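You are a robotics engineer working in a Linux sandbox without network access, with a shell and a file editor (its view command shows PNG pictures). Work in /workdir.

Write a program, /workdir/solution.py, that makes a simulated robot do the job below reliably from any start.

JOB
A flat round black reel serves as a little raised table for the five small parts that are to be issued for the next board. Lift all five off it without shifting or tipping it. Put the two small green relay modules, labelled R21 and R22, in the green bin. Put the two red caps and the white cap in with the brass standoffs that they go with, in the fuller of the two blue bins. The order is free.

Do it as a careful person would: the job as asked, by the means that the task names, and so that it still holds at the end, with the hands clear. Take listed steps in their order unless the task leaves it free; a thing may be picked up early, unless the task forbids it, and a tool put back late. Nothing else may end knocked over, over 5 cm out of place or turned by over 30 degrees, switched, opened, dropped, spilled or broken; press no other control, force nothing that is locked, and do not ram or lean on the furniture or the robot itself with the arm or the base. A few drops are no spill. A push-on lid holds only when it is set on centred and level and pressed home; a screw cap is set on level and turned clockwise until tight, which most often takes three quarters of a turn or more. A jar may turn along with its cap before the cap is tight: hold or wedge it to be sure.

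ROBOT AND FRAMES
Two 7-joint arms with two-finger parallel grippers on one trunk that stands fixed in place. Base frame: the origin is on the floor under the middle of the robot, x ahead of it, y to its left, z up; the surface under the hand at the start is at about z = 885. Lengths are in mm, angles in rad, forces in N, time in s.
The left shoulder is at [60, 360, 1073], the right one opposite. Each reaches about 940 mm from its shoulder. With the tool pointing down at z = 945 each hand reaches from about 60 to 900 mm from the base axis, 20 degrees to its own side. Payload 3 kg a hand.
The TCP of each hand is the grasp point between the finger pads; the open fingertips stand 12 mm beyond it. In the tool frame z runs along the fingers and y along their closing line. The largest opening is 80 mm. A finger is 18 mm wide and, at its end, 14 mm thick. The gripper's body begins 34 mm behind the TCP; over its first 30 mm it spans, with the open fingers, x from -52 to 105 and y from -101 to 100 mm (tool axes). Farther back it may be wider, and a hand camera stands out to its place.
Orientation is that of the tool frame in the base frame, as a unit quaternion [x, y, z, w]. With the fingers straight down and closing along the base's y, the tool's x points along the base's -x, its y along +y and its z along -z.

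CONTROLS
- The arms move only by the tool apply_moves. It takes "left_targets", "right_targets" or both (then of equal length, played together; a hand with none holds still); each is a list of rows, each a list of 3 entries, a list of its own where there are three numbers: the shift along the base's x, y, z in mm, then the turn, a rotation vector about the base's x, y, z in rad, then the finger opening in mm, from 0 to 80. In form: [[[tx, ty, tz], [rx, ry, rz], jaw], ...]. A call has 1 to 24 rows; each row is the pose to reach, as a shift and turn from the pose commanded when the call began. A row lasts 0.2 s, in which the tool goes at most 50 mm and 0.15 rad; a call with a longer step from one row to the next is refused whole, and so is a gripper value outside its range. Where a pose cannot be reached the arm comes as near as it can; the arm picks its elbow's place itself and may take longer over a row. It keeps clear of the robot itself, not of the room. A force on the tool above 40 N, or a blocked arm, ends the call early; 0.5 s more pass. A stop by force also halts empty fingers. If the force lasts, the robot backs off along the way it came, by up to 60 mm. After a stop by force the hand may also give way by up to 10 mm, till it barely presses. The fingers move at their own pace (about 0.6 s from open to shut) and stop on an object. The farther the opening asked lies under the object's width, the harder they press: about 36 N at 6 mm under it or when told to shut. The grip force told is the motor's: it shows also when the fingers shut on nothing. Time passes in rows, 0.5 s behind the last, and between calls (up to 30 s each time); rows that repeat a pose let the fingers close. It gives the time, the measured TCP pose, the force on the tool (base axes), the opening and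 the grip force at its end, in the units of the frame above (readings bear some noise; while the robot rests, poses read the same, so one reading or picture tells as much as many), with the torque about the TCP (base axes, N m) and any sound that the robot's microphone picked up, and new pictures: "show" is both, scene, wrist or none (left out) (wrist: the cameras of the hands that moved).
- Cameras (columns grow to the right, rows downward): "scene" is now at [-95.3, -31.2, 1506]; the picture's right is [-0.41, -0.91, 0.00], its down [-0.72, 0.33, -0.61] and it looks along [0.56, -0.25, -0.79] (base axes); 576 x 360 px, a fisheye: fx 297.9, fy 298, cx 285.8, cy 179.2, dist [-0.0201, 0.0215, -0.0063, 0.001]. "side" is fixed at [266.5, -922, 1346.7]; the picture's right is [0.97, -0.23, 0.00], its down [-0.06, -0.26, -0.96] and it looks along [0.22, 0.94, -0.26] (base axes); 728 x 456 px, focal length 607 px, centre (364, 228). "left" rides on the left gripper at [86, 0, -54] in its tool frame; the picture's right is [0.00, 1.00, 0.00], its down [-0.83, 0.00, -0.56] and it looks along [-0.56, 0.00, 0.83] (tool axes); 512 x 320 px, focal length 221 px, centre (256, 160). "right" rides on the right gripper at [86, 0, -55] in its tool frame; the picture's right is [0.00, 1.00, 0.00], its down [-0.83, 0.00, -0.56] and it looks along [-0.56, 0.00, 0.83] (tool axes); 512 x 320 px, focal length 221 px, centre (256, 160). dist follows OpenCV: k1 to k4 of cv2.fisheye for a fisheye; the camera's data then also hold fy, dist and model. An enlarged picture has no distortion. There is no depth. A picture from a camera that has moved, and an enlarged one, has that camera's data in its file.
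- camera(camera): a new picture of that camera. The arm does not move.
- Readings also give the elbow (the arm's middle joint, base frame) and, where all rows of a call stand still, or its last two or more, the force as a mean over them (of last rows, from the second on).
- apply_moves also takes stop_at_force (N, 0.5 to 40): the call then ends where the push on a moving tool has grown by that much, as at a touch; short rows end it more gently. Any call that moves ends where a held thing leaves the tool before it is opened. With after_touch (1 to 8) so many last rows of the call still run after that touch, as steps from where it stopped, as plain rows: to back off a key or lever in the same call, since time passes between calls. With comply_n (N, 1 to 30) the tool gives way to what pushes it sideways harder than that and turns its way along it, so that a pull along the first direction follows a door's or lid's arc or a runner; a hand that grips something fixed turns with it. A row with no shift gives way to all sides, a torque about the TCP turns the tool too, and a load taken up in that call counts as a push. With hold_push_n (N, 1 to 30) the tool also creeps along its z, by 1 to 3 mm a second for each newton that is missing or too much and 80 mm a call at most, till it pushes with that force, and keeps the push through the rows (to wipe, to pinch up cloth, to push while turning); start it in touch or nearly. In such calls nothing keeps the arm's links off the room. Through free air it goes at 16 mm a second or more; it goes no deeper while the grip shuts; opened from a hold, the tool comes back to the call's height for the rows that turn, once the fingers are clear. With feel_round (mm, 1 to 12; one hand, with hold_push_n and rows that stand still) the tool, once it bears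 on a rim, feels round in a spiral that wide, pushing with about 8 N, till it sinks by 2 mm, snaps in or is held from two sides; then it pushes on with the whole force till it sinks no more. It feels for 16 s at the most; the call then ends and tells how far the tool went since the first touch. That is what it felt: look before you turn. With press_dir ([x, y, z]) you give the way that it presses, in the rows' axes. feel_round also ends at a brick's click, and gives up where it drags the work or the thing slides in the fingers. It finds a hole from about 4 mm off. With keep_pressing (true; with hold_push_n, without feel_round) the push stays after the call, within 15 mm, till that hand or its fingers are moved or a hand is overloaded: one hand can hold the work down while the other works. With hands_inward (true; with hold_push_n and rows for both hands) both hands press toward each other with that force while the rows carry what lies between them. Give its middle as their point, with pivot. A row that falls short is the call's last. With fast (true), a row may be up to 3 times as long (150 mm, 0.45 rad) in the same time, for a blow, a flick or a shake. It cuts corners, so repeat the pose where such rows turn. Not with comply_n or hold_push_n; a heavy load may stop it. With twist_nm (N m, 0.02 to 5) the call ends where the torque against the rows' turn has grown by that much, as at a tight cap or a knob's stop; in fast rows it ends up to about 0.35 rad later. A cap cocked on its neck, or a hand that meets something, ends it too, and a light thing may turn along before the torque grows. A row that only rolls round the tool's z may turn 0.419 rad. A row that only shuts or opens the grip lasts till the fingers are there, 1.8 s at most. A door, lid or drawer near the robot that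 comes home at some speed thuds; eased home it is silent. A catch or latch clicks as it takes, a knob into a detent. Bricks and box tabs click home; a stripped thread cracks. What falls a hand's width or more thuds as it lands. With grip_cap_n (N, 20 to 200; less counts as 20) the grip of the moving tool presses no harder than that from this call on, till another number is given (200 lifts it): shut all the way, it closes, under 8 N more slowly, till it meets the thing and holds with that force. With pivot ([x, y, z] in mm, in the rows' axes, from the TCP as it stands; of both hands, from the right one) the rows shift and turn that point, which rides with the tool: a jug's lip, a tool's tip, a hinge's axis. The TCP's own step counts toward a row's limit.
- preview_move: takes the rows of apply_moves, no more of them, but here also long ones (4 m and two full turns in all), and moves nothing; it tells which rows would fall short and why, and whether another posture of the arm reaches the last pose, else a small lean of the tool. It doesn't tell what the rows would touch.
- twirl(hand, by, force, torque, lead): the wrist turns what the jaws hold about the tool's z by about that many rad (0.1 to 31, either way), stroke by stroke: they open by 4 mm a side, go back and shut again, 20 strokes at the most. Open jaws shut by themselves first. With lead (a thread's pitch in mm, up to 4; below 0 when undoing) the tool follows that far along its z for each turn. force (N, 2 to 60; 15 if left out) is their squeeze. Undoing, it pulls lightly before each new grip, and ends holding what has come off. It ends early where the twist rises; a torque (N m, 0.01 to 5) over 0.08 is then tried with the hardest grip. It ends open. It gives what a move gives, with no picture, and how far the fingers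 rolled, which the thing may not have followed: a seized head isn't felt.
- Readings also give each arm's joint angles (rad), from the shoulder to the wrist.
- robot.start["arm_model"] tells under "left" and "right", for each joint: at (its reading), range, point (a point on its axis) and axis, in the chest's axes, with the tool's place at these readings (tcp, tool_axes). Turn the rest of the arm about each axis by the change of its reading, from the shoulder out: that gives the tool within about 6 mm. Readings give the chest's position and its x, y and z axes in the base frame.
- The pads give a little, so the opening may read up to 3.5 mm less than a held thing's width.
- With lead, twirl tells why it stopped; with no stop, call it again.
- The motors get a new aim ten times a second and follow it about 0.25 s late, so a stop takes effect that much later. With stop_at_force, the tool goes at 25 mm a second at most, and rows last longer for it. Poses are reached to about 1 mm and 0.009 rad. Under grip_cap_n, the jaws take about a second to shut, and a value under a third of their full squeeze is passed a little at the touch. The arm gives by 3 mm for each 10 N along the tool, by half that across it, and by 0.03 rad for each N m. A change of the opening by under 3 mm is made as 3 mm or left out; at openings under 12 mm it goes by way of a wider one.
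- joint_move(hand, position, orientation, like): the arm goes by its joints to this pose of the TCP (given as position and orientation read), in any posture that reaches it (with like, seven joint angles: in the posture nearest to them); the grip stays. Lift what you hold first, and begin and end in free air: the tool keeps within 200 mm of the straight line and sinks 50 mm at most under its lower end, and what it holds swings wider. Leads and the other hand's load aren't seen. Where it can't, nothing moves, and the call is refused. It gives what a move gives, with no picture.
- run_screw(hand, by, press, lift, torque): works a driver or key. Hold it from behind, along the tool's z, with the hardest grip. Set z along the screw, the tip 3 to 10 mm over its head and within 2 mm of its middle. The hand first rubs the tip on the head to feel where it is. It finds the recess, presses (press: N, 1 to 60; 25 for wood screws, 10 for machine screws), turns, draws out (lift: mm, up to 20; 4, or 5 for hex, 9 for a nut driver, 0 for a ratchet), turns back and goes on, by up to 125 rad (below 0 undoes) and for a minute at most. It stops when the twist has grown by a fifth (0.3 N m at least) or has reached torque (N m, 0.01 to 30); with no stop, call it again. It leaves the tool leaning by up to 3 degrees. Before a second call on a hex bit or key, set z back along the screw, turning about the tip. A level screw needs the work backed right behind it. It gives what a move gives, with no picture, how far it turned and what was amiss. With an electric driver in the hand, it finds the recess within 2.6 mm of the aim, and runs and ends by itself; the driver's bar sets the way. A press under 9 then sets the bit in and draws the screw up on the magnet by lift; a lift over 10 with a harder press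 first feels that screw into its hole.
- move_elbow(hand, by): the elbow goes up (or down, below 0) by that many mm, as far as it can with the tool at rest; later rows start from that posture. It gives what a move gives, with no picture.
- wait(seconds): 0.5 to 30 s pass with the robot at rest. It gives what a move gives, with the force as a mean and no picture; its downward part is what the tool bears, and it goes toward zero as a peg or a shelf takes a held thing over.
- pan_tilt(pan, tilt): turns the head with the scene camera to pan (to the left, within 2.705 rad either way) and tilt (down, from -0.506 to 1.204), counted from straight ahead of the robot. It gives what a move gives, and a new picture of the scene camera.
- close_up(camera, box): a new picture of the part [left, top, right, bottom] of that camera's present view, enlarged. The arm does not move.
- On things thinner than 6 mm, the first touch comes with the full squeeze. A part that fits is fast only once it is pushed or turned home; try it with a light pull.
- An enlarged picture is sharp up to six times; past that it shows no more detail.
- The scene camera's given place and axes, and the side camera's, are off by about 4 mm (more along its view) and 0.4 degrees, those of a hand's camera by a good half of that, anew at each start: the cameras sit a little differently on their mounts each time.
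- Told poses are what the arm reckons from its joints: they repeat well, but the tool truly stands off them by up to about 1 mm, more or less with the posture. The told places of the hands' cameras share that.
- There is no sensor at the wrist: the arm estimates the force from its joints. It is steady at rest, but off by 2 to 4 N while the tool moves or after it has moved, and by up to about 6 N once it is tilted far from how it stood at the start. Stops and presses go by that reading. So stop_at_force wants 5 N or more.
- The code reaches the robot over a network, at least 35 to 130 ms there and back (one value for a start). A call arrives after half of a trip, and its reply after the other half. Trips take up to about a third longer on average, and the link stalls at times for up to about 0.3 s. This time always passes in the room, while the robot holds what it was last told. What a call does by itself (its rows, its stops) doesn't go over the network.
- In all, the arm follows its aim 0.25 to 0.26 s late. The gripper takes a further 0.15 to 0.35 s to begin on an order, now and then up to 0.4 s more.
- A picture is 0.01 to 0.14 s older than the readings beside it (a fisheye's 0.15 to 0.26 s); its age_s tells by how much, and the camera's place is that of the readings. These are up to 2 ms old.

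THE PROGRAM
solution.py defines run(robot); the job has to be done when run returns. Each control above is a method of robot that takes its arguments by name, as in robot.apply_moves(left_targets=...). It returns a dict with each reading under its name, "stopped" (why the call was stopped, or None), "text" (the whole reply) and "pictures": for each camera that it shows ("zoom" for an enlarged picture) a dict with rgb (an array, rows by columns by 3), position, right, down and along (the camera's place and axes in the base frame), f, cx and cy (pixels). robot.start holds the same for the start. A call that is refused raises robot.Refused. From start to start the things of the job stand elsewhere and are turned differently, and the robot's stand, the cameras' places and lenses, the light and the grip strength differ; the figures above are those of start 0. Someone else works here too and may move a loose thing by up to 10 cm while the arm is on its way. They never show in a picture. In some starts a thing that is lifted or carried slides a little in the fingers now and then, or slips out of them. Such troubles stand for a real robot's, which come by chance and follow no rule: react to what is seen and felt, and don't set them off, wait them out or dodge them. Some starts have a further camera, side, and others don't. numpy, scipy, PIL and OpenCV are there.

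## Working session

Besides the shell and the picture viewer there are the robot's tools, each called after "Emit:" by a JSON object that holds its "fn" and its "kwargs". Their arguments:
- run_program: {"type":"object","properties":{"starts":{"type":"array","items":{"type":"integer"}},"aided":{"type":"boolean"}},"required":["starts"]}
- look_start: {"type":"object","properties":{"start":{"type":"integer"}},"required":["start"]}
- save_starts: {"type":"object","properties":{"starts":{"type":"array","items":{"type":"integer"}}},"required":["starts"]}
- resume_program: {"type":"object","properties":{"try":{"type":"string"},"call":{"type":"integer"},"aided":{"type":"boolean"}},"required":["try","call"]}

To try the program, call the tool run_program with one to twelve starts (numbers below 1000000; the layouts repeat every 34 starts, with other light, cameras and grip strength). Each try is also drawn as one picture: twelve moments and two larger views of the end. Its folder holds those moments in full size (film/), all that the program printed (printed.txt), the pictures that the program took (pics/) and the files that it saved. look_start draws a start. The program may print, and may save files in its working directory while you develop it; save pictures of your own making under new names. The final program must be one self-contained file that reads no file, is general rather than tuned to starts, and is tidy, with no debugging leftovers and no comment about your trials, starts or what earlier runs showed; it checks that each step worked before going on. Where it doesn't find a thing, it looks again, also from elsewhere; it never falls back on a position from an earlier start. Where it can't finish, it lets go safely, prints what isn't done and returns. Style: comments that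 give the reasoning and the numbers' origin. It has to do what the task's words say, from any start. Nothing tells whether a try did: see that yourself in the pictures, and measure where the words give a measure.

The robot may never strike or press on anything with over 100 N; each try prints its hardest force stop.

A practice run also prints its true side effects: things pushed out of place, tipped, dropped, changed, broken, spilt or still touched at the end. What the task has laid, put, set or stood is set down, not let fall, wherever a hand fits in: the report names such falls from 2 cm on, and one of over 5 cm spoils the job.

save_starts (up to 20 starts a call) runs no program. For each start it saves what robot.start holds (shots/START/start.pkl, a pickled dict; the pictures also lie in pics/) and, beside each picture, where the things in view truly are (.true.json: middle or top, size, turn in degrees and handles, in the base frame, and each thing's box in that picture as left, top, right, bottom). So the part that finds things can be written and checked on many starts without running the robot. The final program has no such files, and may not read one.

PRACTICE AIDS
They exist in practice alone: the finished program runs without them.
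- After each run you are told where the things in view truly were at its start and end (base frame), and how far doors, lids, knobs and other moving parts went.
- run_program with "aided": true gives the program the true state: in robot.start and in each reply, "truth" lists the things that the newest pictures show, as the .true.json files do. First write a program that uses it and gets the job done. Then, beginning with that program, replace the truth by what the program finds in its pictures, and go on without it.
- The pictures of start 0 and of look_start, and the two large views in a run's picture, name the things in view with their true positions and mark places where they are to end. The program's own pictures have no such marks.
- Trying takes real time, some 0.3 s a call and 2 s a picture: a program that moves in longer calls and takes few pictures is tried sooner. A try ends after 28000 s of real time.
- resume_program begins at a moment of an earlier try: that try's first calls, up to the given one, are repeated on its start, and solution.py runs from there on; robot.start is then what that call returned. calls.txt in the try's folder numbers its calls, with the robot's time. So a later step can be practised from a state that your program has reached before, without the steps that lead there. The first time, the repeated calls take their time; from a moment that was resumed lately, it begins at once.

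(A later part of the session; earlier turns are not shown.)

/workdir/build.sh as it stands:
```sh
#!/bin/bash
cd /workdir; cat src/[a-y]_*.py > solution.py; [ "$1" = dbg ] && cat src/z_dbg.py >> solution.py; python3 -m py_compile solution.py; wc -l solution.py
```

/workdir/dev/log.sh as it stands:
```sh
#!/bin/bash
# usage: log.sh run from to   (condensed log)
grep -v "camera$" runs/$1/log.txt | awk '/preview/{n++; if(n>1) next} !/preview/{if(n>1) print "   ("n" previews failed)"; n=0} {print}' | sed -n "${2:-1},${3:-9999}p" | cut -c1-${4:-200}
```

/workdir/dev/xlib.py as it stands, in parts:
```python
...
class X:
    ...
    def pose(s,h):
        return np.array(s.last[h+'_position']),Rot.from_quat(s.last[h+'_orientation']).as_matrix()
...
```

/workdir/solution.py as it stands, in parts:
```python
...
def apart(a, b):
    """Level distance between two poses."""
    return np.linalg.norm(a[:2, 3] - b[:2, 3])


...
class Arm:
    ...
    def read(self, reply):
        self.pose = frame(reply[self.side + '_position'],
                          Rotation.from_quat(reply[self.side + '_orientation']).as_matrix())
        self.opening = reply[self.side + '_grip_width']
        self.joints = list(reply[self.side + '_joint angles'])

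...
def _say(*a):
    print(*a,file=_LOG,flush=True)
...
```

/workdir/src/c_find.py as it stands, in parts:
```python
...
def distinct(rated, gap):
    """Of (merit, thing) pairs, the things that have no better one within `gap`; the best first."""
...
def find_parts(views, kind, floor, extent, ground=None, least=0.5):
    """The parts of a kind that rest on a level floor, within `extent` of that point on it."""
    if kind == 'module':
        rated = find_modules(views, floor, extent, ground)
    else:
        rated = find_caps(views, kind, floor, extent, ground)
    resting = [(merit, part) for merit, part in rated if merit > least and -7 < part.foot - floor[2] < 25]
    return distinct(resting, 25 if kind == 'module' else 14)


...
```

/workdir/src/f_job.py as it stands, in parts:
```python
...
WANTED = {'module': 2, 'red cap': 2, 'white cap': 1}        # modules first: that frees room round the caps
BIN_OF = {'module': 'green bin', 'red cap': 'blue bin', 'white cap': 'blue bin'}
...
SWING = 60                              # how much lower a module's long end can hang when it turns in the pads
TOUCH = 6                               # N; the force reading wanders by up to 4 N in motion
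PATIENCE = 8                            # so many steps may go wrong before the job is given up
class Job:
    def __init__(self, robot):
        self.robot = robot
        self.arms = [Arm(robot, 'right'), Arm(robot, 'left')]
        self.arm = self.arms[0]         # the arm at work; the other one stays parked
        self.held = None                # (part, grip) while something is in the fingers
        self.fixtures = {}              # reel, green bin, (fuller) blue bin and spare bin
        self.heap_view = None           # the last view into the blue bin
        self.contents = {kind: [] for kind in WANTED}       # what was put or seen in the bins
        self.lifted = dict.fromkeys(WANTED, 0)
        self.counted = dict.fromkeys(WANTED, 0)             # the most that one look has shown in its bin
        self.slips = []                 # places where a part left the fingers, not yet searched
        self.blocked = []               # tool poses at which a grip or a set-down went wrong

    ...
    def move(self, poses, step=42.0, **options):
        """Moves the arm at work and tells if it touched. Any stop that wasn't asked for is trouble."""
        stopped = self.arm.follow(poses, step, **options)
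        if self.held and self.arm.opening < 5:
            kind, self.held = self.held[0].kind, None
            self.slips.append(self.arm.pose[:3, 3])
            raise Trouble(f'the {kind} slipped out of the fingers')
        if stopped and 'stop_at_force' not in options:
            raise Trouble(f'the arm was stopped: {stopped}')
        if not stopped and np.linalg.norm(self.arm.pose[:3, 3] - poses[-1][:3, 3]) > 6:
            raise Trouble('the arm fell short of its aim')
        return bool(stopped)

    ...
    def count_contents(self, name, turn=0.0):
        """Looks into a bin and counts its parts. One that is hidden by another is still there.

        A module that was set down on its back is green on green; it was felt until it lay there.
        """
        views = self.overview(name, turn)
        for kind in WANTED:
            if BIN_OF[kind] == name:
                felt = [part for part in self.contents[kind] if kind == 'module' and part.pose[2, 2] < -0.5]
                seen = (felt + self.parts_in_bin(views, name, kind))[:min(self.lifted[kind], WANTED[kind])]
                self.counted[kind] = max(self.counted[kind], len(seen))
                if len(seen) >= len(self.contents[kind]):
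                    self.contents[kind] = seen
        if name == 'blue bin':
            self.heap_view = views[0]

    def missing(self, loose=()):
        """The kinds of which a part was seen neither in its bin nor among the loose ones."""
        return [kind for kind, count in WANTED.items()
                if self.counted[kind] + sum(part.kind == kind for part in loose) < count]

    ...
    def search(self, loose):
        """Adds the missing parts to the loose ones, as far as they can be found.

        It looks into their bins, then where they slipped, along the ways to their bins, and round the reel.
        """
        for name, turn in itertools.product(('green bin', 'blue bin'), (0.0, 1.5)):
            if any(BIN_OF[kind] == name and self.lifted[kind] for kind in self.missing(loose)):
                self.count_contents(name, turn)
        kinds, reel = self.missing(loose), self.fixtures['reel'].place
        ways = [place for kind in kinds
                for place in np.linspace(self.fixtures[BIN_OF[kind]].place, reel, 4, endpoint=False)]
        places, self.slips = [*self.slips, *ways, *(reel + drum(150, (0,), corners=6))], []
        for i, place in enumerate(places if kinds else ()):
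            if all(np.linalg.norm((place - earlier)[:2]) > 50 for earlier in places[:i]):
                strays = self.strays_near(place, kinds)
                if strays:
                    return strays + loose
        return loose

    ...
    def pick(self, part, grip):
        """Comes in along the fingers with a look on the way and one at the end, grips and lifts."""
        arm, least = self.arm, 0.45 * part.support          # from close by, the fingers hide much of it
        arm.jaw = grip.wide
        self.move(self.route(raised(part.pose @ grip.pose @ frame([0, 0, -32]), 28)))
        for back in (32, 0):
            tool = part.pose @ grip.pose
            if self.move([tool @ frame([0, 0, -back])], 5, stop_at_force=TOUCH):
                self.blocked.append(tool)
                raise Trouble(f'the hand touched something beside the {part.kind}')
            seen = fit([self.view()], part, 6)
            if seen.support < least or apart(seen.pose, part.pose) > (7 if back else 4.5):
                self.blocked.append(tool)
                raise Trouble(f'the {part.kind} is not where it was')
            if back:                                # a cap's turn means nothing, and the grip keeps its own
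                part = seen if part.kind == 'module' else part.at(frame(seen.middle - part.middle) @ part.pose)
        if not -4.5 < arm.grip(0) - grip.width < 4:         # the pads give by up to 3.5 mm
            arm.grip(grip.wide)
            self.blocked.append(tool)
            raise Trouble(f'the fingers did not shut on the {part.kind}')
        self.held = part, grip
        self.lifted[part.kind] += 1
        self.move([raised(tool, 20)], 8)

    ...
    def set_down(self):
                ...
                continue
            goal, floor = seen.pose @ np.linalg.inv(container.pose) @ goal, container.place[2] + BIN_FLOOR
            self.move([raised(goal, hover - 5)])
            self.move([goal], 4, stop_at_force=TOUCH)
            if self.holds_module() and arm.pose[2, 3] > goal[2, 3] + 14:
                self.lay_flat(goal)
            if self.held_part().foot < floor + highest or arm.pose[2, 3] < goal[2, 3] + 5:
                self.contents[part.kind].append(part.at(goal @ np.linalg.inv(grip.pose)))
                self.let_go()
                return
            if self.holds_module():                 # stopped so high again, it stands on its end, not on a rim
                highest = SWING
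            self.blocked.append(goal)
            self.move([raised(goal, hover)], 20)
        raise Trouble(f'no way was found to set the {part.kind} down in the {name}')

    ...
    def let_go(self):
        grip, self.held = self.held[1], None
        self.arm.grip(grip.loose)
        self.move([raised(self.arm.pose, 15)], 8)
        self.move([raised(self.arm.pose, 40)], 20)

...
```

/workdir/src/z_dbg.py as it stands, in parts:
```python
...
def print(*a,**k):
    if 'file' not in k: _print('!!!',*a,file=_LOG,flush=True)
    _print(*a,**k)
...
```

View /workdir/runs/030_start208/film.png

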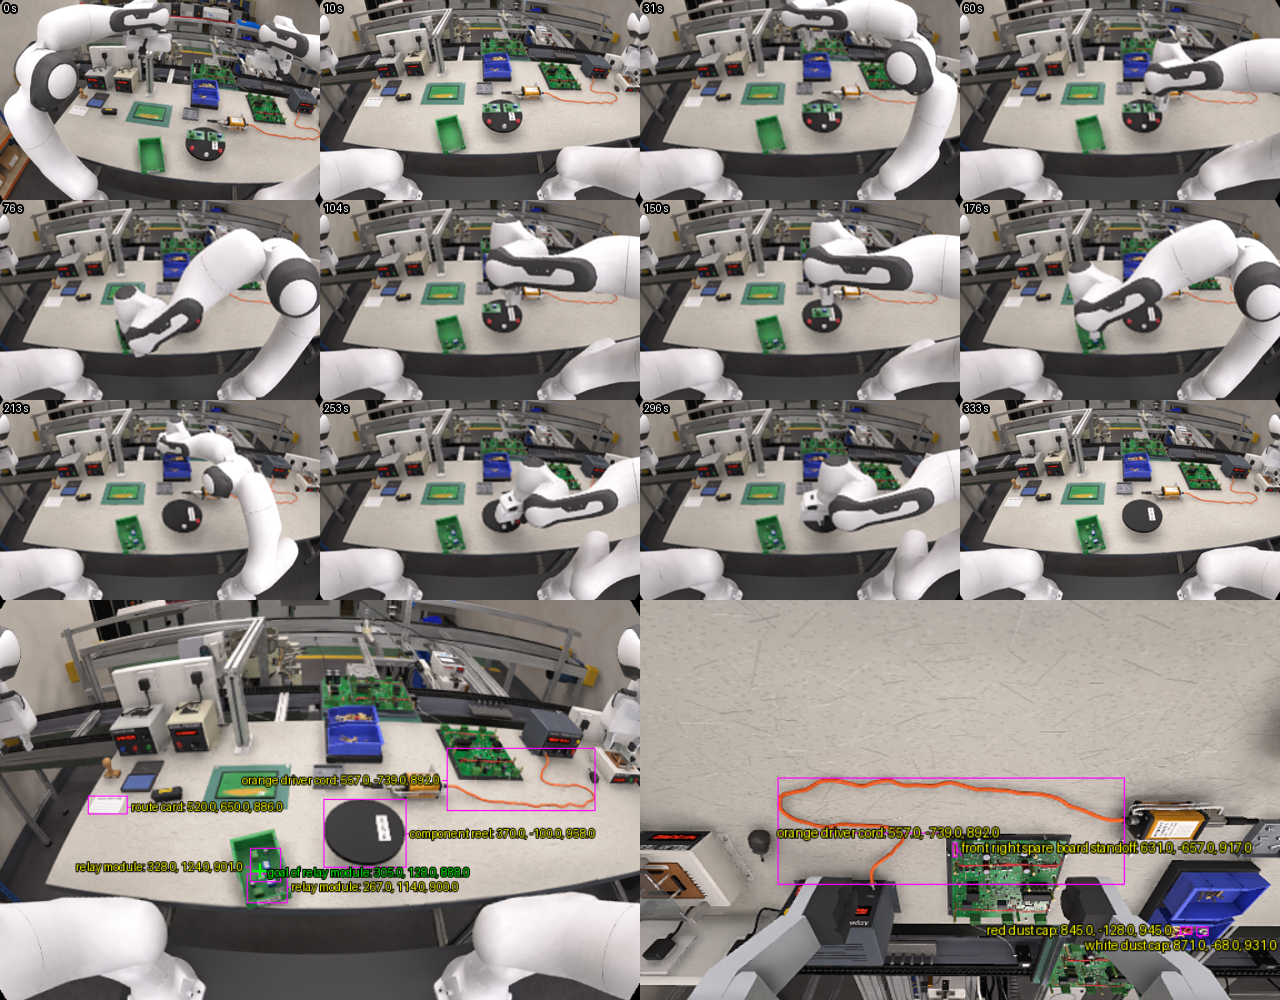

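```bash
cd /workdir && python3 - <<'E'
import pickle,numpy as np,glob
def load(d):
    f=open(d+'/replies.pkl','rb'); R=[]
    while True:
        try: R.append(pickle.load(f))
        except EOFError: return R
R=load('runs/030_start208')
for i in [*range(70,77),*range(121,133)]:
    n,kw,r=R[i]
    if n in('apply_moves','move_elbow'):
        h='right'
        print(i,n,len(kw.get(h+'_targets',[])),kw.get('stop_at_force'),r[h+'_position'],r[h+'_force'],r.get(h+'_mean force'),r[h+'_joint angles'],(r['stopped'] or '')[:20])
print(R[74][2]['stopped'])
# change of force over guarded free-air moves
for tag in ('027','030'):
    D=[]
    for d in sorted(glob.glob(f'runs/{tag}_*')):
        R=load(d); prev=None
        for i,(n,kw,r) in enumerate(R):
            if not r or 'right_force' not in r: continue
            if n=='apply_moves' and 'stop_at_force' in kw:
                h='left' if 'left_targets' in kw else 'right'
                df=np.array(r[h+'_force'])-prev[h+'_force']
                if not r['stopped']: D.append(np.linalg.norm(df))
                elif r[h+'_position'][2]>965: print(d,i,r[h+'_position'],prev[h+'_force'],r[h+'_force'],r['stopped'][:18])
            prev=r
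    print(tag,len(D),np.percentile(D,[50,90,99,100]))
E
```

```text
71 move_elbow 0 None [369.2, -85.0, 1092.7] [-0.3, 0.9, -1.0] None [0.335, -0.438, 0.368, 2.428, 0.127, 1.157, -0.965] 
73 apply_moves 5 None [382.4, -110.0, 1040.4] [0.6, -0.7, -2.2] [0.31, 0.08, -1.71] [0.33, -0.407, 0.318, 2.555, 0.148, 0.983, -1.065] 
74 apply_moves 7 6 [382.5, -109.9, 1029.4] [1.7, -0.3, -0.9] None [0.332, -0.389, 0.321, 2.573, 0.148, 0.949, -1.063] stopped in row 4 (ri
75 move_elbow 0 None [382.6, -109.9, 1029.4] [1.8, -0.3, -0.9] None [0.33, -0.389, 0.321, 2.573, 0.148, 0.949, -1.063] 
122 apply_moves 22 None [872.2, -87.9, 998.8] [2.5, -0.1, -1.7] None [0.405, 0.927, -0.103, 0.979, -0.122, 0.824, -2.69] 
123 apply_moves 1 None [872.7, -88.7, 999.6] [1.2, 0.6, -1.6] None [0.4, 0.925, -0.098, 0.981, -0.115, 0.819, -2.693] 
125 apply_moves 2 None [874.6, -87.7, 993.5] [3.0, 3.4, -1.3] None [0.396, 0.951, -0.094, 0.944, -0.112, 0.836, -2.697] 
126 apply_moves 14 6 [874.6, -88.0, 989.3] [0.9, 0.1, -3.1] None [0.396, 0.953, -0.093, 0.949, -0.115, 0.829, -2.695] stopped in row 3 (ri
127 apply_moves 2 None [874.7, -88.5, 998.5] [1.9, 0.7, -0.6] None [0.401, 0.944, -0.101, 0.948, -0.124, 0.838, -2.681] 
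129 apply_moves 7 None [837.1, -88.7, 987.4] [1.6, 1.3, -1.7] None [0.368, 0.899, -0.03, 0.979, -0.079, 1.033, -2.742] 
131 apply_moves 2 None [838.0, -87.6, 982.0] [1.7, -0.2, -0.5] None [0.372, 0.911, -0.031, 0.97, -0.079, 1.03, -2.731] 
132 apply_moves 14 6 [837.7, -87.2, 950.4] [2.1, -0.1, 0.1] None [0.368, 0.937, -0.026, 1.005, -0.087, 0.969, -2.723] stopped in row 11 (r
stopped in row 4 (right hand): the force on the tool changed by as much as was asked; the commanded pose now lies on the row's line, as far along as the tool got
027 148 [1.71755394 3.03787764 4.32777389 9.71339282]
runs/030_start208 74 [382.5, -109.9, 1029.4] [0.6, -0.7, -2.2] [1.7, -0.3, -0.9] stopped in row 4 (
runs/030_start208 126 [874.6, -88.0, 989.3] [3.0, 3.4, -1.3] [0.9, 0.1, -3.1] stopped in row 3 (
030 152 [1.62014917 2.74844012 4.30008278 5.45252235]
```

```bash
cd /workdir && for s in 211 213; do echo == $s; dev/log.sh 030_start$s | grep -v elbow | grep -B9 -A26 "slipped" | cut -c1-170; done
```

```text
== 211
#63 124s r [359, -119, 1043] w=26.7 
#64 126s r [359, -119, 1014] w=26.7 
    fit [] -> <module [355.4, -95.6, 976.4] y-90 t0 s0.87> 
#66 128s r [358, -109, 983] w=26.7 
    fit [] -> <module [355.4, -95.1, 976.4] y-90 t0 s0.85> 
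#68 130s r [358, -109, 983] w=14.3 
#69 131s r [358, -110, 1003] w=13.9 
    spots [module] -> [[4.40 right [291.0, 394.0, 912.0]] [1.75 right [273.0, 414.0, 906.0]]] 
#72 134s r [354, -76, 1070] w=0.0 stopped in row 5 (right hand): the held thing left the tool; the commanded pose is now the measured one
!!! Trying again: the module slipped out of the fingers.
#75 138s r [321, 19, 1074] w=80.0 
#77 140s r [321, -36, 1094] w=80.0 
    fit [] -> <reel [320.5, -50.5, 964.6] y1 t0 s1.00> 
    find_parts [module] -> [] 
#81 144s r [321, -88, 1088] w=80.0 
#83 148s r [319, 56, 1040] w=80.0 
#87 154s r [286, -44, 1086] w=80.0 
#88 155s r [284, -48, 1088] w=80.0 
#90 159s r [427, -58, 1040] w=80.0 
    find_parts [module] -> [] 
    find_parts [red cap] -> [<red cap [275.6, -110.3, 973.6] y2 t0 s1.00> <red cap [275.7, 8.9, 973.6] y-2 t0 s1.00>] 
    find_parts [white cap] -> [<white cap [250.6, -51.0, 973.6] y-3 t0 s0.76>] 
#94 168s r [346, 346, 1040] w=80.0 
#96 170s r [300, 376, 1043] w=80.0 
    fit [] -> <green bin [287.1, 384.0, 885.0] y91 t0 s0.99> 
    find_parts [module green] -> [<module [289.5, 344.6, 899.8] y1 t0 s0.80>] 
#100 177s r [273, 353, 1042] w=80.0 
#101 182s r [244, 329, 1040] w=80.0 
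#102 183s r [244, 328, 1039] w=80.0 
#104 185s r [278, 373, 1044] w=80.0 
    fit [] -> <green bin [288.2, 384.3, 885.0] y91 t0 s0.99> 
    find_parts [module green] -> [<module [290.5, 345.1, 899.8] y1 t0 s0.79>] 
#108 192s r [281, -20, 1040] w=80.0 
#110 195s r [345, -68, 1040] w=80.0 
    find_parts [module bench] -> [<module [406.3, -196.1, 896.9] y-136 t0 s0.78>] 
    strays_near [] -> [<module [406.3, -196.1, 896.9] y-136 t0 s0.78>] 
== 213
#35 68s r [408, -161, 981] w=27.5 
    fit [] -> <module [405.3, -147.0, 976.1] y-90 t0 s0.86> 
#37 69s r [408, -161, 981] w=14.4 
#38 70s r [408, -162, 1001] w=14.4 
    spots [module] -> [[6.69 right [374.0, 249.0, 905.0]] [6.35 right [425.0, 256.0, 905.0]]] 
#41 76s r [374, 249, 974] w=14.4 
    fit [] -> <green bin [397.3, 263.8, 885.0] y-172 t0 s0.85> 
#43 78s r [373, 246, 970] w=14.4 
#44 80s r [374, 246, 929] w=0.0 stopped in row 11 (right hand): the held thing left the tool; the commanded pose is now the measured one
!!! Trying again: the module slipped out of the fingers.
#45 82s r [373, 246, 974] w=0.0 
#48 85s r [361, -33, 1074] w=80.0 
#50 88s r [369, -88, 1093] w=80.0 
    fit [] -> <reel [369.3, -101.0, 964.3] y-175 t0 s0.93> 
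    find_parts [module] -> [<module [405.0, -54.7, 976.1] y-89 t0 s0.75>] 
#54 92s r [375, -138, 1088] w=80.0 
#56 96s r [353, 5, 1040] w=80.0 
#60 102s r [333, -99, 1085] w=80.0 
#61 103s r [333, -104, 1089] w=80.0 
#63 107s r [476, -92, 1040] w=80.0 
    find_parts [module] -> [<module [404.5, -53.2, 976.1] y-90 t0 s0.57>] 
    find_parts [red cap] -> [<red cap [324.5, -161.4, 973.3] y-7 t0 s0.96> <red cap [324.9, -40.9, 973.3] y-4 t0 s0.96>] 
    find_parts [white cap] -> [<white cap [298.9, -101.0, 973.3] y-3 t0 s0.81> <white cap [388.2, -81.9, 968.9] y177 t118 s0.81>] 
#67 128s r [460, 236, 1040] w=80.0 
#69 130s r [410, 261, 1044] w=80.0 
    fit [] -> <green bin [396.6, 266.4, 885.0] y-171 t0 s0.96> 
    find_parts [module green] -> [<module [368.7, 258.4, 899.8] y-82 t0 s0.80> <module [379.4, 231.7, 899.8] y100 t0 s0.52>] 
    plan [] -> <grip w15.2 [14.0, 3.1, 16.6] c0.0 y180> (54.6s)
#73 149s r [408, -69, 1040] w=26.9 
#74 151s r [408, -68, 1013] w=26.9 
    fit [] -> <module [404.3, -48.1, 976.1] y-80 t0 s0.07> 
!!! Trying again: the module is not where it was.
#78 155s r [369, -32, 1074] w=80.0 
#80 157s r [369, -86, 1093] w=80.0 
    fit [] -> <reel [369.1, -101.2, 964.3] y-173 t0 s0.99> 
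    find_parts [module] -> [<module [370.2, -108.2, 976.1] y-87 t0 s0.76>] 
```

```bash
cd /workdir && python3 - <<'E'
p='src/c_find.py'; s=open(p).read()
s=s.replace('''    return distinct(resting, 25 if kind == 'module' else 14)
''','''    return distinct(resting, 36 if kind == 'module' else 14)    # two fits to one relay lie up to 29 mm apart
''')
open(p,'w').write(s)
p='src/f_job.py'; s=open(p).read()
def rep(a,b):
    global s
    assert s.count(a)==1,(a,s.count(a)); s=s.replace(a,b)
rep('''TOUCH = 6                               # N; the force reading wanders by up to 4 N in motion''',
    '''TOUCH = 8                               # N; in motion the force reading is off by up to 4 N either way''')
rep('''        self.lifted = dict.fromkeys(WANTED, 0)
''','''        self.brought = dict.fromkeys(WANTED, 0)             # how many came near enough to their bin to be in it
''')
rep('''            self.slips.append(self.arm.pose[:3, 3])
''','''            self.slips.append(self.arm.pose[:3, 3])
            self.brought[kind] += int(apart(self.arm.pose, self.fixtures[BIN_OF[kind]].pose) < 200)
''')
rep('''[:min(self.lifted[kind], WANTED[kind])]''','''[:min(self.brought[kind], WANTED[kind])]''')
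rep('''            if any(BIN_OF[kind] == name and self.lifted[kind] for kind in self.missing(loose)):
''','''            if any(BIN_OF[kind] == name and self.brought[kind] > self.counted[kind]
                   for kind in self.missing(loose)):
''')
rep('''        self.lifted[part.kind] += 1
''','')
rep('''                self.let_go()
                return
''','''                self.brought[part.kind] += 1
                self.let_go()
                return
''')
open(p,'w').write(s)
E
grep -n lifted src/*.py; ./build.sh dbg; cat > dev/stress.py <<'E'

# induced drops at random moments of the carry
_rng=[None]; _sd=Job.set_down; _left=[2]
def _set_down(self):
    if _rng[0] is None: _rng[0]=np.random.default_rng(int(abs(self.robot.start['right_position'][0]*10+self.robot.start['left_position'][1]*1000))+int(self.robot.start['pictures']['scene']['rgb'].sum()))
    kind=self.held[0].kind
    if _left[0] and _rng[0].random()<{'module':0.3,'red cap':0.45,'white cap':0.8}[kind]:
        _left[0]-=1; _DROP[0]=int(_rng[0].integers(0,12 if kind=='module' else 21)); _say('INDUCE',kind,_DROP[0])
    return _sd(self)
Job.set_down=_set_down
E
cat dev/stress.py >> solution.py; python3 -c "import solution"
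```

```text
1289 solution.py
```

Emit:
{"fn": "run_program", "kwargs": {"starts": [12,13,16,18,20,22,25,27], "aided": true}}

```text
start 12: the program ran to its end; ended at 378 s after 246 calls; force stops 0; side effects: module was dropped, not set down; relay module was let fall 16 cm into its place; picture: runs/031_start12/film.png
truly, at the start (base frame, mm): relay module middle [455.0, -103.0, 977.0], turned -90.0 degrees; green pass bin top [413.0, 134.0, 888.0], turned 0.0 degrees; relay module middle [455.0, -197.0, 977.0], turned -90.0 degrees; red dust cap middle [375.0, -90.0, 974.0], turned -90.0 degrees; white dust cap middle [350.0, -150.0, 974.0], turned -90.0 degrees; red dust cap middle [375.0, -210.0, 974.0], turned -90.0 degrees; component reel middle [420.0, -150.0, 958.0], turned -90.0 degrees; amber standoff driver middle [623.0, -320.0, 913.0], turned -180.0 degrees; freshly soldered board middle [640.0, 150.0, 890.0], turned -90.0 degrees; green pass bin middle [415.0, 134.0, 907.0], turned 0.0 degrees; driver spindle middle [605.0, -205.0, 916.0], slid to -0.0 (shut 0.0, open 8.0); front left spare board standoff middle [684.0, -553.0, 917.0], turned to 0.0 degrees (shut 0.0, open 1440.0); hexagon socket middle [605.0, -181.0, 916.0], turned to 0.0 degrees (shut 0.0, open 360.0); left edge near spare board standoff middle [776.0, -492.0, 914.0], turned to 1440.0 degrees (shut 0.0, open 1440.0); second row left spare board standoff middle [734.0, -548.0, 914.0], turned to 1440.0 degrees (shut 0.0, open 1440.0); steel screw middle [642.0, -59.0, 891.0], turned -53.0 degrees
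truly, at the end (base frame, mm): relay module middle [381.0, 136.0, 900.0], turned -82.0 degrees; green pass bin top [413.0, 134.0, 888.0], turned 0.0 degrees; relay module middle [437.0, 133.0, 900.0], turned -88.0 degrees; red dust cap middle [909.0, -126.0, 931.0], turned 12.0 degrees; white dust cap middle [915.0, -184.0, 947.0], turned -102.0 degrees; red dust cap middle [890.0, -195.0, 941.0], turned -94.0 degrees; component reel middle [420.0, -150.0, 958.0], turned -90.0 degrees; route card middle [570.0, 600.0, 886.0], turned -90.0 degrees
truly, parts that move: driver spindle slides from 0 (shut) to 8 (open) mm: -0 at the start, -0 to -0 on the way, -0 at the end; front left spare board standoff turns from 0 (shut) to 1440 (open) degrees: 0 at the start, 0 to 0 on the way, 0 at the end; hexagon socket turns from 0 (shut) to 360 (open) degrees: 0 at the start, 0 to 0 on the way, 0 at the end; left edge near spare board standoff turns from 0 (shut) to 1440 (open) degrees: 1440 at the start, 1440 to 1440 on the way, 1440 at the end; second row left spare board standoff turns from 0 (shut) to 1440 (open) degrees: 1440 at the start, 1440 to 1440 on the way, 1440 at the end; left edge far spare board standoff turns from 0 (shut) to 1440 (open) degrees: 1440 at the start, 1440 to 1440 on the way, 1440 at the end; third row left spare board standoff turns from 0 (shut) to 1440 (open) degrees: 1440 at the start, 1440 to 1440 on the way, 1440 at the end
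Trying again: the module slipped out of the fingers.
Trying again: the red cap slipped out of the fingers.
Trying again: the red cap is not where it was.
Done: all five parts were seen in their bins.

start 13: the program ran to its end; ended at 385 s after 255 calls; force stops 0; side effects: dust cap was dropped, not set down; white dust cap was let fall 7 cm into its place; picture: runs/031_start13/film.png
truly, at the start (base frame, mm): relay module middle [405.0, -53.0, 977.0], turned -90.0 degrees; green pass bin top [426.0, 147.0, 888.0], turned -110.0 degrees; relay module middle [405.0, -147.0, 977.0], turned -90.0 degrees; red dust cap middle [325.0, -40.0, 974.0], turned -90.0 degrees; main standoff bin top [861.0, -114.0, 916.0], turned -90.0 degrees; white dust cap middle [300.0, -100.0, 974.0], turned -90.0 degrees; red dust cap middle [325.0, -160.0, 974.0], turned -90.0 degrees; component reel middle [370.0, -100.0, 958.0], turned -90.0 degrees; amber standoff driver middle [573.0, -270.0, 913.0], turned -180.0 degrees; driver spindle middle [555.0, -155.0, 916.0], slid to -0.0 (shut 0.0, open 8.0); hexagon socket middle [555.0, -131.0, 916.0], turned to 0.0 degrees (shut 0.0, open 360.0); freshly soldered board middle [590.0, 200.0, 890.0], turned -90.0 degrees; flux cleaner pot middle [370.0, -100.0, 918.0], turned -90.0 degrees; bowl controller plug middle [886.0, 390.0, 1100.0], turned -90.0 degrees; steel screw middle [610.0, -9.0, 891.0], turned -5.0 degrees; steel screw middle [588.0, -9.0, 891.0], turned -29.0 degrees
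truly, at the end (base frame, mm): relay module middle [439.0, 186.0, 900.0], turned 160.0 degrees; green pass bin top [426.0, 147.0, 888.0], turned -110.0 degrees; relay module middle [417.0, 119.0, 900.0], turned -20.0 degrees; red dust cap middle [856.0, -75.0, 931.0], turned -87.0 degrees; main standoff bin top [861.0, -114.0, 916.0], turned -90.0 degrees; white dust cap middle [803.0, -130.0, 960.0], turned -104.0 degrees; red dust cap middle [884.0, -58.0, 925.0], turned 170.0 degrees; component reel middle [370.0, -100.0, 958.0], turned -90.0 degrees; route card middle [520.0, 650.0, 886.0], turned -90.0 degrees; orange driver cord middle [557.0, -739.0, 892.0]; front right spare board standoff middle [631.0, -657.0, 917.0], turned to 0.0 degrees (shut 0.0, open 1440.0)
truly, parts that move: driver spindle slides from 0 (shut) to 8 (open) mm: -0 at the start, -0 to -0 on the way, -0 at the end; hexagon socket turns from 0 (shut) to 360 (open) degrees: 0 at the start, 0 to 0 on the way, 0 at the end; front right spare board standoff turns from 0 (shut) to 1440 (open) degrees: 0 at the start, 0 to 0 on the way, 0 at the end
Trying again: the red cap is not where it was.
Trying again: the white cap slipped out of the fingers.
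Not done: 0 of 1 white cap(s) seen in the blue bin.

start 16: the program ran to its end; ended at 780 s after 511 calls; force stops 0; side effects: none; picture: runs/031_start16/film.png
truly, at the start (base frame, mm): relay module middle [405.0, -53.0, 977.0], turned -90.0 degrees; green pass bin top [403.0, 87.0, 888.0], turned -10.0 degrees; relay module middle [405.0, -147.0, 977.0], turned -90.0 degrees; red dust cap middle [325.0, -40.0, 974.0], turned -90.0 degrees; main standoff bin top [861.0, -114.0, 916.0], turned -90.0 degrees; white dust cap middle [300.0, -100.0, 974.0], turned -90.0 degrees; red dust cap middle [325.0, -160.0, 974.0], turned -90.0 degrees; component reel middle [370.0, -100.0, 958.0], turned -90.0 degrees; green pass bin middle [404.0, 87.0, 907.0], turned -10.0 degrees; amber standoff driver middle [573.0, -270.0, 913.0], turned 180.0 degrees; freshly soldered board middle [590.0, 200.0, 890.0], turned -90.0 degrees; steel screw middle [537.0, -75.0, 891.0], turned -53.0 degrees; steel screw middle [558.0, -75.0, 891.0], turned -29.0 degrees; steel screw middle [580.0, -76.0, 891.0], turned -5.0 degrees; hexagon socket middle [555.0, -131.0, 916.0], turned to 0.0 degrees (shut 0.0, open 360.0); grey screw dish middle [560.0, -96.0, 892.0], turned -90.0 degrees
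truly, at the end (base frame, mm): relay module middle [426.0, 84.0, 900.0], turned -100.0 degrees; green pass bin top [403.0, 87.0, 888.0], turned -10.0 degrees; relay module middle [369.0, 94.0, 900.0], turned 81.0 degrees; red dust cap middle [898.0, -148.0, 941.0], turned -109.0 degrees; main standoff bin top [861.0, -114.0, 916.0], turned -90.0 degrees; white dust cap middle [824.0, -143.0, 940.0], turned -21.0 degrees; red dust cap middle [884.0, -72.0, 931.0], turned -62.0 degrees; component reel middle [370.0, -100.0, 958.0], turned -90.0 degrees; route card middle [520.0, 650.0, 886.0], turned -90.0 degrees; orange driver cord middle [557.0, -739.0, 892.0]; front right spare board standoff middle [631.0, -658.0, 917.0], turned to 0.0 degrees (shut 0.0, open 1440.0)
truly, parts that move: hexagon socket turns from 0 (shut) to 360 (open) degrees: 0 at the start, 0 to 0 on the way, 0 at the end; front left spare board standoff turns from 0 (shut) to 1440 (open) degrees: 0 at the start, 0 to 0 on the way, 0 at the end; driver spindle slides from 0 (shut) to 8 (open) mm: -0 at the start, -0 to -0 on the way, -0 at the end; second row left spare board standoff turns from 0 (shut) to 1440 (open) degrees: 1440 at the start, 1440 to 1440 on the way, 1440 at the end; left edge near spare board standoff turns from 0 (shut) to 1440 (open) degrees: 1440 at the start, 1440 to 1440 on the way, 1440 at the end; second row middle spare board standoff turns from 0 (shut) to 1440 (open) degrees: 1440 at the start, 1440 to 1440 on the way, 1440 at the end; front right spare board standoff turns from 0 (shut) to 1440 (open) degrees: 0 at the start, 0 to 0 on the way, 0 at the end
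Trying again: the red cap slipped out of the fingers.
Trying again: the white cap slipped out of the fingers.
Trying again: the white cap is not where it was.
Trying again: the white cap is not where it was.
Trying again: the white cap is not where it was.
Trying again: the fingers did not shut on the white cap.
Trying again: the white cap is not where it was.
Done: all five parts were seen in their bins.

start 18: the program ran to its end; ended at 899 s after 472 calls; force stops 0; side effects: module was dropped, not set down; dust cap was dropped, not set down; relay module was let fall 15 cm into its place; white dust cap was let fall 12 cm into its place; picture: runs/031_start18/film.png
truly, at the start (base frame, mm): relay module middle [355.0, -53.0, 977.0], turned -90.0 degrees; green pass bin top [388.0, 169.0, 890.0], turned 111.0 degrees; relay module middle [355.0, -147.0, 977.0], turned -90.0 degrees; red dust cap middle [275.0, -40.0, 974.0], turned -90.0 degrees; main standoff bin top [811.0, -114.0, 916.0], turned -90.0 degrees; white dust cap middle [250.0, -100.0, 974.0], turned -90.0 degrees; red dust cap middle [275.0, -160.0, 974.0], turned -90.0 degrees; component reel middle [320.0, -100.0, 958.0], turned -90.0 degrees; green pass bin middle [387.0, 170.0, 909.0], turned 111.0 degrees; amber standoff driver middle [523.0, -270.0, 913.0], turned -180.0 degrees; freshly soldered board middle [540.0, 200.0, 890.0], turned -90.0 degrees; steel screw middle [516.0, -9.0, 891.0], turned -53.0 degrees; steel screw middle [537.0, -9.0, 891.0], turned -29.0 degrees; steel screw middle [559.0, -9.0, 891.0], turned -5.0 degrees; grey screw dish middle [539.0, -30.0, 892.0], turned -90.0 degrees; steel screw middle [515.0, -45.0, 891.0], turned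 -41.0 degrees
truly, at the end (base frame, mm): relay module middle [389.0, 155.0, 914.0], turned -82.0 degrees; green pass bin top [388.0, 169.0, 890.0], turned 111.0 degrees; relay module middle [408.0, 131.0, 902.0], turned 21.0 degrees; red dust cap middle [833.0, -54.0, 925.0], turned -8.0 degrees; main standoff bin top [811.0, -114.0, 916.0], turned -90.0 degrees; white dust cap middle [455.0, -108.0, 894.0], turned -117.0 degrees; red dust cap middle [787.0, -135.0, 940.0], turned -104.0 degrees; component reel middle [320.0, -100.0, 958.0], turned -90.0 degrees; route card middle [470.0, 650.0, 886.0], turned -90.0 degrees; orange driver cord middle [507.0, -739.0, 892.0]; front right spare board standoff middle [581.0, -657.0, 917.0], turned to 0.0 degrees (shut 0.0, open 1440.0); rubber stamp middle [600.0, 690.0, 924.0], turned -90.0 degrees; antistatic brush middle [490.0, 430.0, 902.0], turned -80.0 degrees; ink pad middle [590.0, 560.0, 893.0], turned -90.0 degrees; second row middle spare board standoff middle [611.0, -586.0, 914.0], turned to 1440.0 degrees (shut 0.0, open 1440.0); front left spare board standoff middle [584.0, -503.0, 917.0], turned to 0.0 degrees (shut 0.0, open 1440.0)
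truly, parts that move: driver spindle slides from 0 (shut) to 8 (open) mm: -0 at the start, -0 to -0 on the way, -0 at the end; left edge near spare board standoff turns from 0 (shut) to 1440 (open) degrees: 1440 at the start, 1440 to 1440 on the way, 1440 at the end; hexagon socket turns from 0 (shut) to 360 (open) degrees: 0 at the start, 0 to 0 on the way, 0 at the end; front right spare board standoff turns from 0 (shut) to 1440 (open) degrees: 0 at the start, 0 to 0 on the way, 0 at the end; second row middle spare board standoff turns from 0 (shut) to 1440 (open) degrees: 1440 at the start, 1440 to 1440 on the way, 1440 at the end; front left spare board standoff turns from 0 (shut) to 1440 (open) degrees: 0 at the start, 0 to 0 on the way, 0 at the end; feed rate dial turns from -45 (shut) to 45 (open) degrees: -45 at the start, -45 to -45 on the way, -45 at the end; bowl feeder switch turns from -12 (shut) to 12 (open) degrees: -12 at the start, -12 to -12 on the way, -12 at the end
Trying again: the module is not where it was.
Trying again: the module slipped out of the fingers.
Trying again: the white cap slipped out of the fingers.
Trying again: no part can be gripped as they lie.
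Trying again: no part can be gripped as they lie.
Not done: 1 of 2 module(s) seen in the green bin.
Not done: 0 of 1 white cap(s) seen in the blue bin.

start 20: the program ran to its end; ended at 1144 s after 715 calls; force stops 0; side effects: module was dropped, not set down; relay module was let fall 15 cm into its place; picture: runs/031_start20/film.png
truly, at the start (base frame, mm): relay module middle [405.0, -103.0, 977.0], turned -90.0 degrees; green pass bin top [306.0, 161.0, 888.0], turned 125.0 degrees; relay module middle [405.0, -197.0, 977.0], turned -90.0 degrees; red dust cap middle [325.0, -90.0, 974.0], turned -90.0 degrees; main standoff bin top [861.0, -164.0, 916.0], turned -90.0 degrees; white dust cap middle [300.0, -150.0, 974.0], turned -90.0 degrees; red dust cap middle [325.0, -210.0, 974.0], turned -90.0 degrees; component reel middle [370.0, -150.0, 958.0], turned -90.0 degrees; front left spare board standoff middle [634.0, -553.0, 917.0], turned to 0.0 degrees (shut 0.0, open 1440.0); amber standoff driver middle [573.0, -320.0, 913.0], turned -180.0 degrees; freshly soldered board middle [590.0, 150.0, 890.0], turned -90.0 degrees; second row left spare board standoff middle [684.0, -548.0, 914.0], turned to 1440.0 degrees (shut 0.0, open 1440.0); left edge near spare board standoff middle [726.0, -492.0, 914.0], turned to 1440.0 degrees (shut 0.0, open 1440.0); second row middle spare board standoff middle [661.0, -636.0, 914.0], turned to 1440.0 degrees (shut 0.0, open 1440.0); third row left spare board standoff middle [734.0, -550.0, 914.0], turned to 1440.0 degrees (shut 0.0, open 1440.0); bowl controller plug middle [886.0, 340.0, 1100.0], turned -90.0 degrees
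truly, at the end (base frame, mm): relay module middle [296.0, 178.0, 896.0], turned -144.0 degrees; green pass bin top [306.0, 161.0, 888.0], turned 124.0 degrees; relay module middle [243.0, -65.0, 893.0], turned -106.0 degrees; red dust cap middle [223.0, -178.0, 894.0], turned -141.0 degrees; main standoff bin top [861.0, -164.0, 916.0], turned -90.0 degrees; white dust cap middle [855.0, -125.0, 932.0], turned -85.0 degrees; red dust cap middle [898.0, -123.0, 925.0], turned -180.0 degrees; component reel middle [370.0, -151.0, 958.0], turned -90.0 degrees; route card middle [520.0, 600.0, 886.0], turned -90.0 degrees; orange driver cord middle [557.0, -789.0, 892.0]; front right spare board standoff middle [631.0, -707.0, 917.0], turned to 0.0 degrees (shut 0.0, open 1440.0)
truly, parts that move: front left spare board standoff turns from 0 (shut) to 1440 (open) degrees: 0 at the start, 0 to 0 on the way, 0 at the end; second row left spare board standoff turns from 0 (shut) to 1440 (open) degrees: 1440 at the start, 1440 to 1440 on the way, 1440 at the end; left edge near spare board standoff turns from 0 (shut) to 1440 (open) degrees: 1440 at the start, 1440 to 1440 on the way, 1440 at the end; second row middle spare board standoff turns from 0 (shut) to 1440 (open) degrees: 1440 at the start, 1440 to 1440 on the way, 1440 at the end; third row left spare board standoff turns from 0 (shut) to 1440 (open) degrees: 1440 at the start, 1440 to 1440 on the way, 1440 at the end; left edge far spare board standoff turns from 0 (shut) to 1440 (open) degrees: 1440 at the start, 1440 to 1440 on the way, 1440 at the end; front right spare board standoff turns from 0 (shut) to 1440 (open) degrees: 0 at the start, 0 to 0 on the way, 0 at the end; hexagon socket turns from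 0 (shut) to 360 (open) degrees: 0 at the start, 0 to 0 on the way, 0 at the end
Trying again: the module slipped out of the fingers.
Trying again: the module slipped out of the fingers.
Trying again: no part can be gripped as they lie.
Trying again: no part can be gripped as they lie.
Trying again: no part can be gripped as they lie.
Trying again: no part can be gripped as they lie.
Trying again: no part can be gripped as they lie.
Trying again: no part can be gripped as they lie.
Trying again: no part can be gripped as they lie.
Trying again: no part can be gripped as they lie.
Trying again: no part can be gripped as they lie.
Not done: 1 of 2 module(s) seen in the green bin.
Not done: 1 of 2 red cap(s) seen in the blue bin.

start 22: the program ran to its end; ended at 633 s after 442 calls; force stops 0; side effects: dust cap was dropped, not set down; dust cap was dropped, not set down; red dust cap was let fall 9 cm into its place; red dust cap was let fall 14 cm into its place; picture: runs/031_start22/film.png
truly, at the start (base frame, mm): relay module middle [455.0, -3.0, 977.0], turned -90.0 degrees; green pass bin top [468.0, 211.0, 888.0], turned 114.0 degrees; relay module middle [455.0, -97.0, 977.0], turned -90.0 degrees; red dust cap middle [375.0, 10.0, 974.0], turned -90.0 degrees; main standoff bin top [911.0, -64.0, 916.0], turned -90.0 degrees; white dust cap middle [350.0, -50.0, 974.0], turned -90.0 degrees; red dust cap middle [375.0, -110.0, 974.0], turned -90.0 degrees; component reel middle [420.0, -50.0, 958.0], turned -90.0 degrees; amber standoff driver middle [623.0, -220.0, 913.0], turned 180.0 degrees; driver spindle middle [605.0, -106.0, 916.0], slid to -0.0 (shut 0.0, open 8.0); hexagon socket middle [605.0, -81.0, 916.0],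 turned to 0.0 degrees (shut 0.0, open 360.0); green pass bin middle [468.0, 212.0, 907.0], turned 114.0 degrees; freshly soldered board middle [640.0, 250.0, 890.0], turned -90.0 degrees; brass standoff middle [765.0, -86.0, 923.0], turned -152.0 degrees; left edge near spare board standoff middle [776.0, -392.0, 914.0], turned to 1440.0 degrees (shut 0.0, open 1440.0); brass standoff middle [769.0, -68.0, 925.0], turned 65.0 degrees
truly, at the end (base frame, mm): relay module middle [486.0, 175.0, 900.0], turned 24.0 degrees; green pass bin top [468.0, 211.0, 888.0], turned 114.0 degrees; relay module middle [459.0, 229.0, 900.0], turned -156.0 degrees; red dust cap middle [883.0, -111.0, 935.0], turned 128.0 degrees; main standoff bin top [911.0, -64.0, 916.0], turned -90.0 degrees; white dust cap middle [888.0, -79.0, 944.0], turned -91.0 degrees; red dust cap middle [585.0, -77.0, 894.0], turned -52.0 degrees; component reel middle [420.0, -50.0, 958.0], turned -90.0 degrees; route card middle [570.0, 700.0, 886.0], turned -90.0 degrees; orange driver cord middle [604.0, -690.0, 892.0]
truly, parts that move: driver spindle slides from 0 (shut) to 8 (open) mm: -0 at the start, -0 to -0 on the way, -0 at the end; hexagon socket turns from 0 (shut) to 360 (open) degrees: 0 at the start, 0 to 0.4 on the way, 0.4 at the end; left edge near spare board standoff turns from 0 (shut) to 1440 (open) degrees: 1440 at the start, 1440 to 1440 on the way, 1440 at the end; feed rate dial turns from -45 (shut) to 45 (open) degrees: -45 at the start, -45 to -45 on the way, -45 at the end
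Trying again: the red cap is not where it was.
Trying again: the red cap slipped out of the fingers.
Trying again: the red cap slipped out of the fingers.
Trying again: the hand touched something beside the red cap.
Trying again: the red cap is not where it was.
Trying again: the hand touched something beside the red cap.
Not done: 1 of 2 red cap(s) seen in the blue bin.

start 25: the program ran to its end; ended at 650 s after 485 calls; force stops 0; side effects: screw was pushed out of place; picture: runs/031_start25/film.png
truly, at the start (base frame, mm): relay module middle [405.0, -3.0, 977.0], turned -90.0 degrees; green pass bin top [339.0, 132.0, 888.0], turned 2.0 degrees; relay module middle [405.0, -97.0, 977.0], turned -90.0 degrees; red dust cap middle [325.0, 10.0, 974.0], turned -90.0 degrees; main standoff bin top [861.0, -64.0, 916.0], turned -90.0 degrees; white dust cap middle [300.0, -50.0, 974.0], turned -90.0 degrees; red dust cap middle [325.0, -110.0, 974.0], turned -90.0 degrees; component reel middle [370.0, -50.0, 958.0], turned -90.0 degrees; freshly soldered board middle [590.0, 250.0, 890.0], turned -90.0 degrees; amber standoff driver middle [573.0, -220.0, 913.0], turned 180.0 degrees; steel screw middle [512.0, 41.0, 891.0], turned -5.0 degrees; steel screw middle [490.0, 41.0, 891.0], turned -29.0 degrees; steel screw middle [469.0, 41.0, 891.0], turned -53.0 degrees; grey screw dish middle [492.0, 20.0, 892.0], turned -90.0 degrees; steel screw middle [511.0, 4.0, 891.0], turned 7.0 degrees; steel screw middle [489.0, 5.0, 891.0], turned -17.0 degrees
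truly, at the end (base frame, mm): relay module middle [300.0, 130.0, 900.0], turned -88.0 degrees; green pass bin top [339.0, 132.0, 888.0], turned 2.0 degrees; relay module middle [365.0, 134.0, 900.0], turned -88.0 degrees; red dust cap middle [391.0, 454.0, 894.0], turned -82.0 degrees; main standoff bin top [861.0, -64.0, 916.0], turned -90.0 degrees; white dust cap middle [860.0, -50.0, 946.0], turned -71.0 degrees; red dust cap middle [460.0, -48.0, 894.0], turned -180.0 degrees; component reel middle [370.0, -50.0, 958.0], turned -90.0 degrees; route card middle [520.0, 700.0, 886.0], turned -90.0 degrees; orange driver cord middle [557.0, -689.0, 892.0]; antistatic brush middle [540.0, 480.0, 902.0], turned -80.0 degrees; front right spare board standoff middle [631.0, -608.0, 917.0], turned to 0.0 degrees (shut 0.0, open 1440.0)
truly, parts that move: driver spindle slides from 0 (shut) to 8 (open) mm: -0 at the start, -0 to -0 on the way, -0 at the end; hexagon socket turns from 0 (shut) to 360 (open) degrees: 0 at the start, 0 to 0 on the way, 0 at the end; front right spare board standoff turns from 0 (shut) to 1440 (open) degrees: 0 at the start, 0 to 0 on the way, 0 at the end; feed rate dial turns from -45 (shut) to 45 (open) degrees: -45 at the start, -45 to -45 on the way, -45 at the end
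Trying again: the module slipped out of the fingers.
Trying again: the red cap slipped out of the fingers.
Trying again: the red cap slipped out of the fingers.
Trying again: no part can be gripped as they lie.
Trying again: no part can be gripped as they lie.
Not done: 0 of 2 red cap(s) seen in the blue bin.

start 27: the program ran to its end; ended at 586 s after 365 calls; force stops 0; side effects: none; picture: runs/031_start27/film.png
truly, at the start (base frame, mm): relay module middle [405.0, -53.0, 977.0], turned -90.0 degrees; green pass bin top [403.0, 233.0, 888.0], turned 124.0 degrees; relay module middle [405.0, -147.0, 977.0], turned -90.0 degrees; red dust cap middle [325.0, -40.0, 974.0], turned -90.0 degrees; main standoff bin top [861.0, -114.0, 916.0], turned -90.0 degrees; white dust cap middle [300.0, -100.0, 974.0], turned -90.0 degrees; red dust cap middle [325.0, -160.0, 974.0], turned -90.0 degrees; component reel middle [370.0, -100.0, 958.0], turned -90.0 degrees; amber standoff driver middle [573.0, -270.0, 913.0], turned -180.0 degrees; driver spindle middle [555.0, -155.0, 916.0], slid to -0.0 (shut 0.0, open 8.0); hexagon socket middle [555.0, -131.0, 916.0], turned to 0.0 degrees (shut 0.0, open 360.0); brass standoff middle [719.0, -118.0, 925.0], turned 65.0 degrees; flux cleaner pot middle [370.0, -100.0, 918.0], turned -90.0 degrees; front left spare board standoff middle [634.0, -503.0, 917.0], turned to 0.0 degrees (shut 0.0, open 1440.0); brass standoff middle [746.0, -144.0, 919.0], turned -30.0 degrees; left edge near spare board standoff middle [726.0, -442.0, 914.0], turned to 1440.0 degrees (shut 0.0, open 1440.0)
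truly, at the end (base frame, mm): relay module middle [428.0, 197.0, 900.0], turned 34.0 degrees; green pass bin top [403.0, 233.0, 888.0], turned 124.0 degrees; relay module middle [391.0, 250.0, 896.0], turned -144.0 degrees; red dust cap middle [883.0, -73.0, 931.0], turned -85.0 degrees; white dust cap middle [864.0, -82.0, 935.0], turned -93.0 degrees; red dust cap middle [835.0, -138.0, 939.0], turned -60.0 degrees; component reel middle [370.0, -100.0, 958.0], turned -90.0 degrees; route card middle [520.0, 650.0, 886.0], turned -90.0 degrees; orange driver cord middle [557.0, -739.0, 892.0]; front right spare board standoff middle [631.0, -657.0, 917.0], turned to 0.0 degrees (shut 0.0, open 1440.0)
truly, parts that move: driver spindle slides from 0 (shut) to 8 (open) mm: -0 at the start, -0 to -0 on the way, -0 at the end; hexagon socket turns from 0 (shut) to 360 (open) degrees: 0 at the start, 0 to 0 on the way, 0 at the end; front left spare board standoff turns from 0 (shut) to 1440 (open) degrees: 0 at the start, 0 to 0 on the way, 0 at the end; left edge near spare board standoff turns from 0 (shut) to 1440 (open) degrees: 1440 at the start, 1440 to 1440 on the way, 1440 at the end; front right spare board standoff turns from 0 (shut) to 1440 (open) degrees: 0 at the start, 0 to 0 on the way, 0 at the end; feed rate dial turns from -45 (shut) to 45 (open) degrees: -45 at the start, -45 to -45 on the way, -45 at the end; bowl feeder switch turns from -12 (shut) to 12 (open) degrees: -12 at the start, -12 to -12 on the way, -12 at the end
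Trying again: the module slipped out of the fingers.
Trying again: the module slipped out of the fingers.
Done: all five parts were seen in their bins.
```

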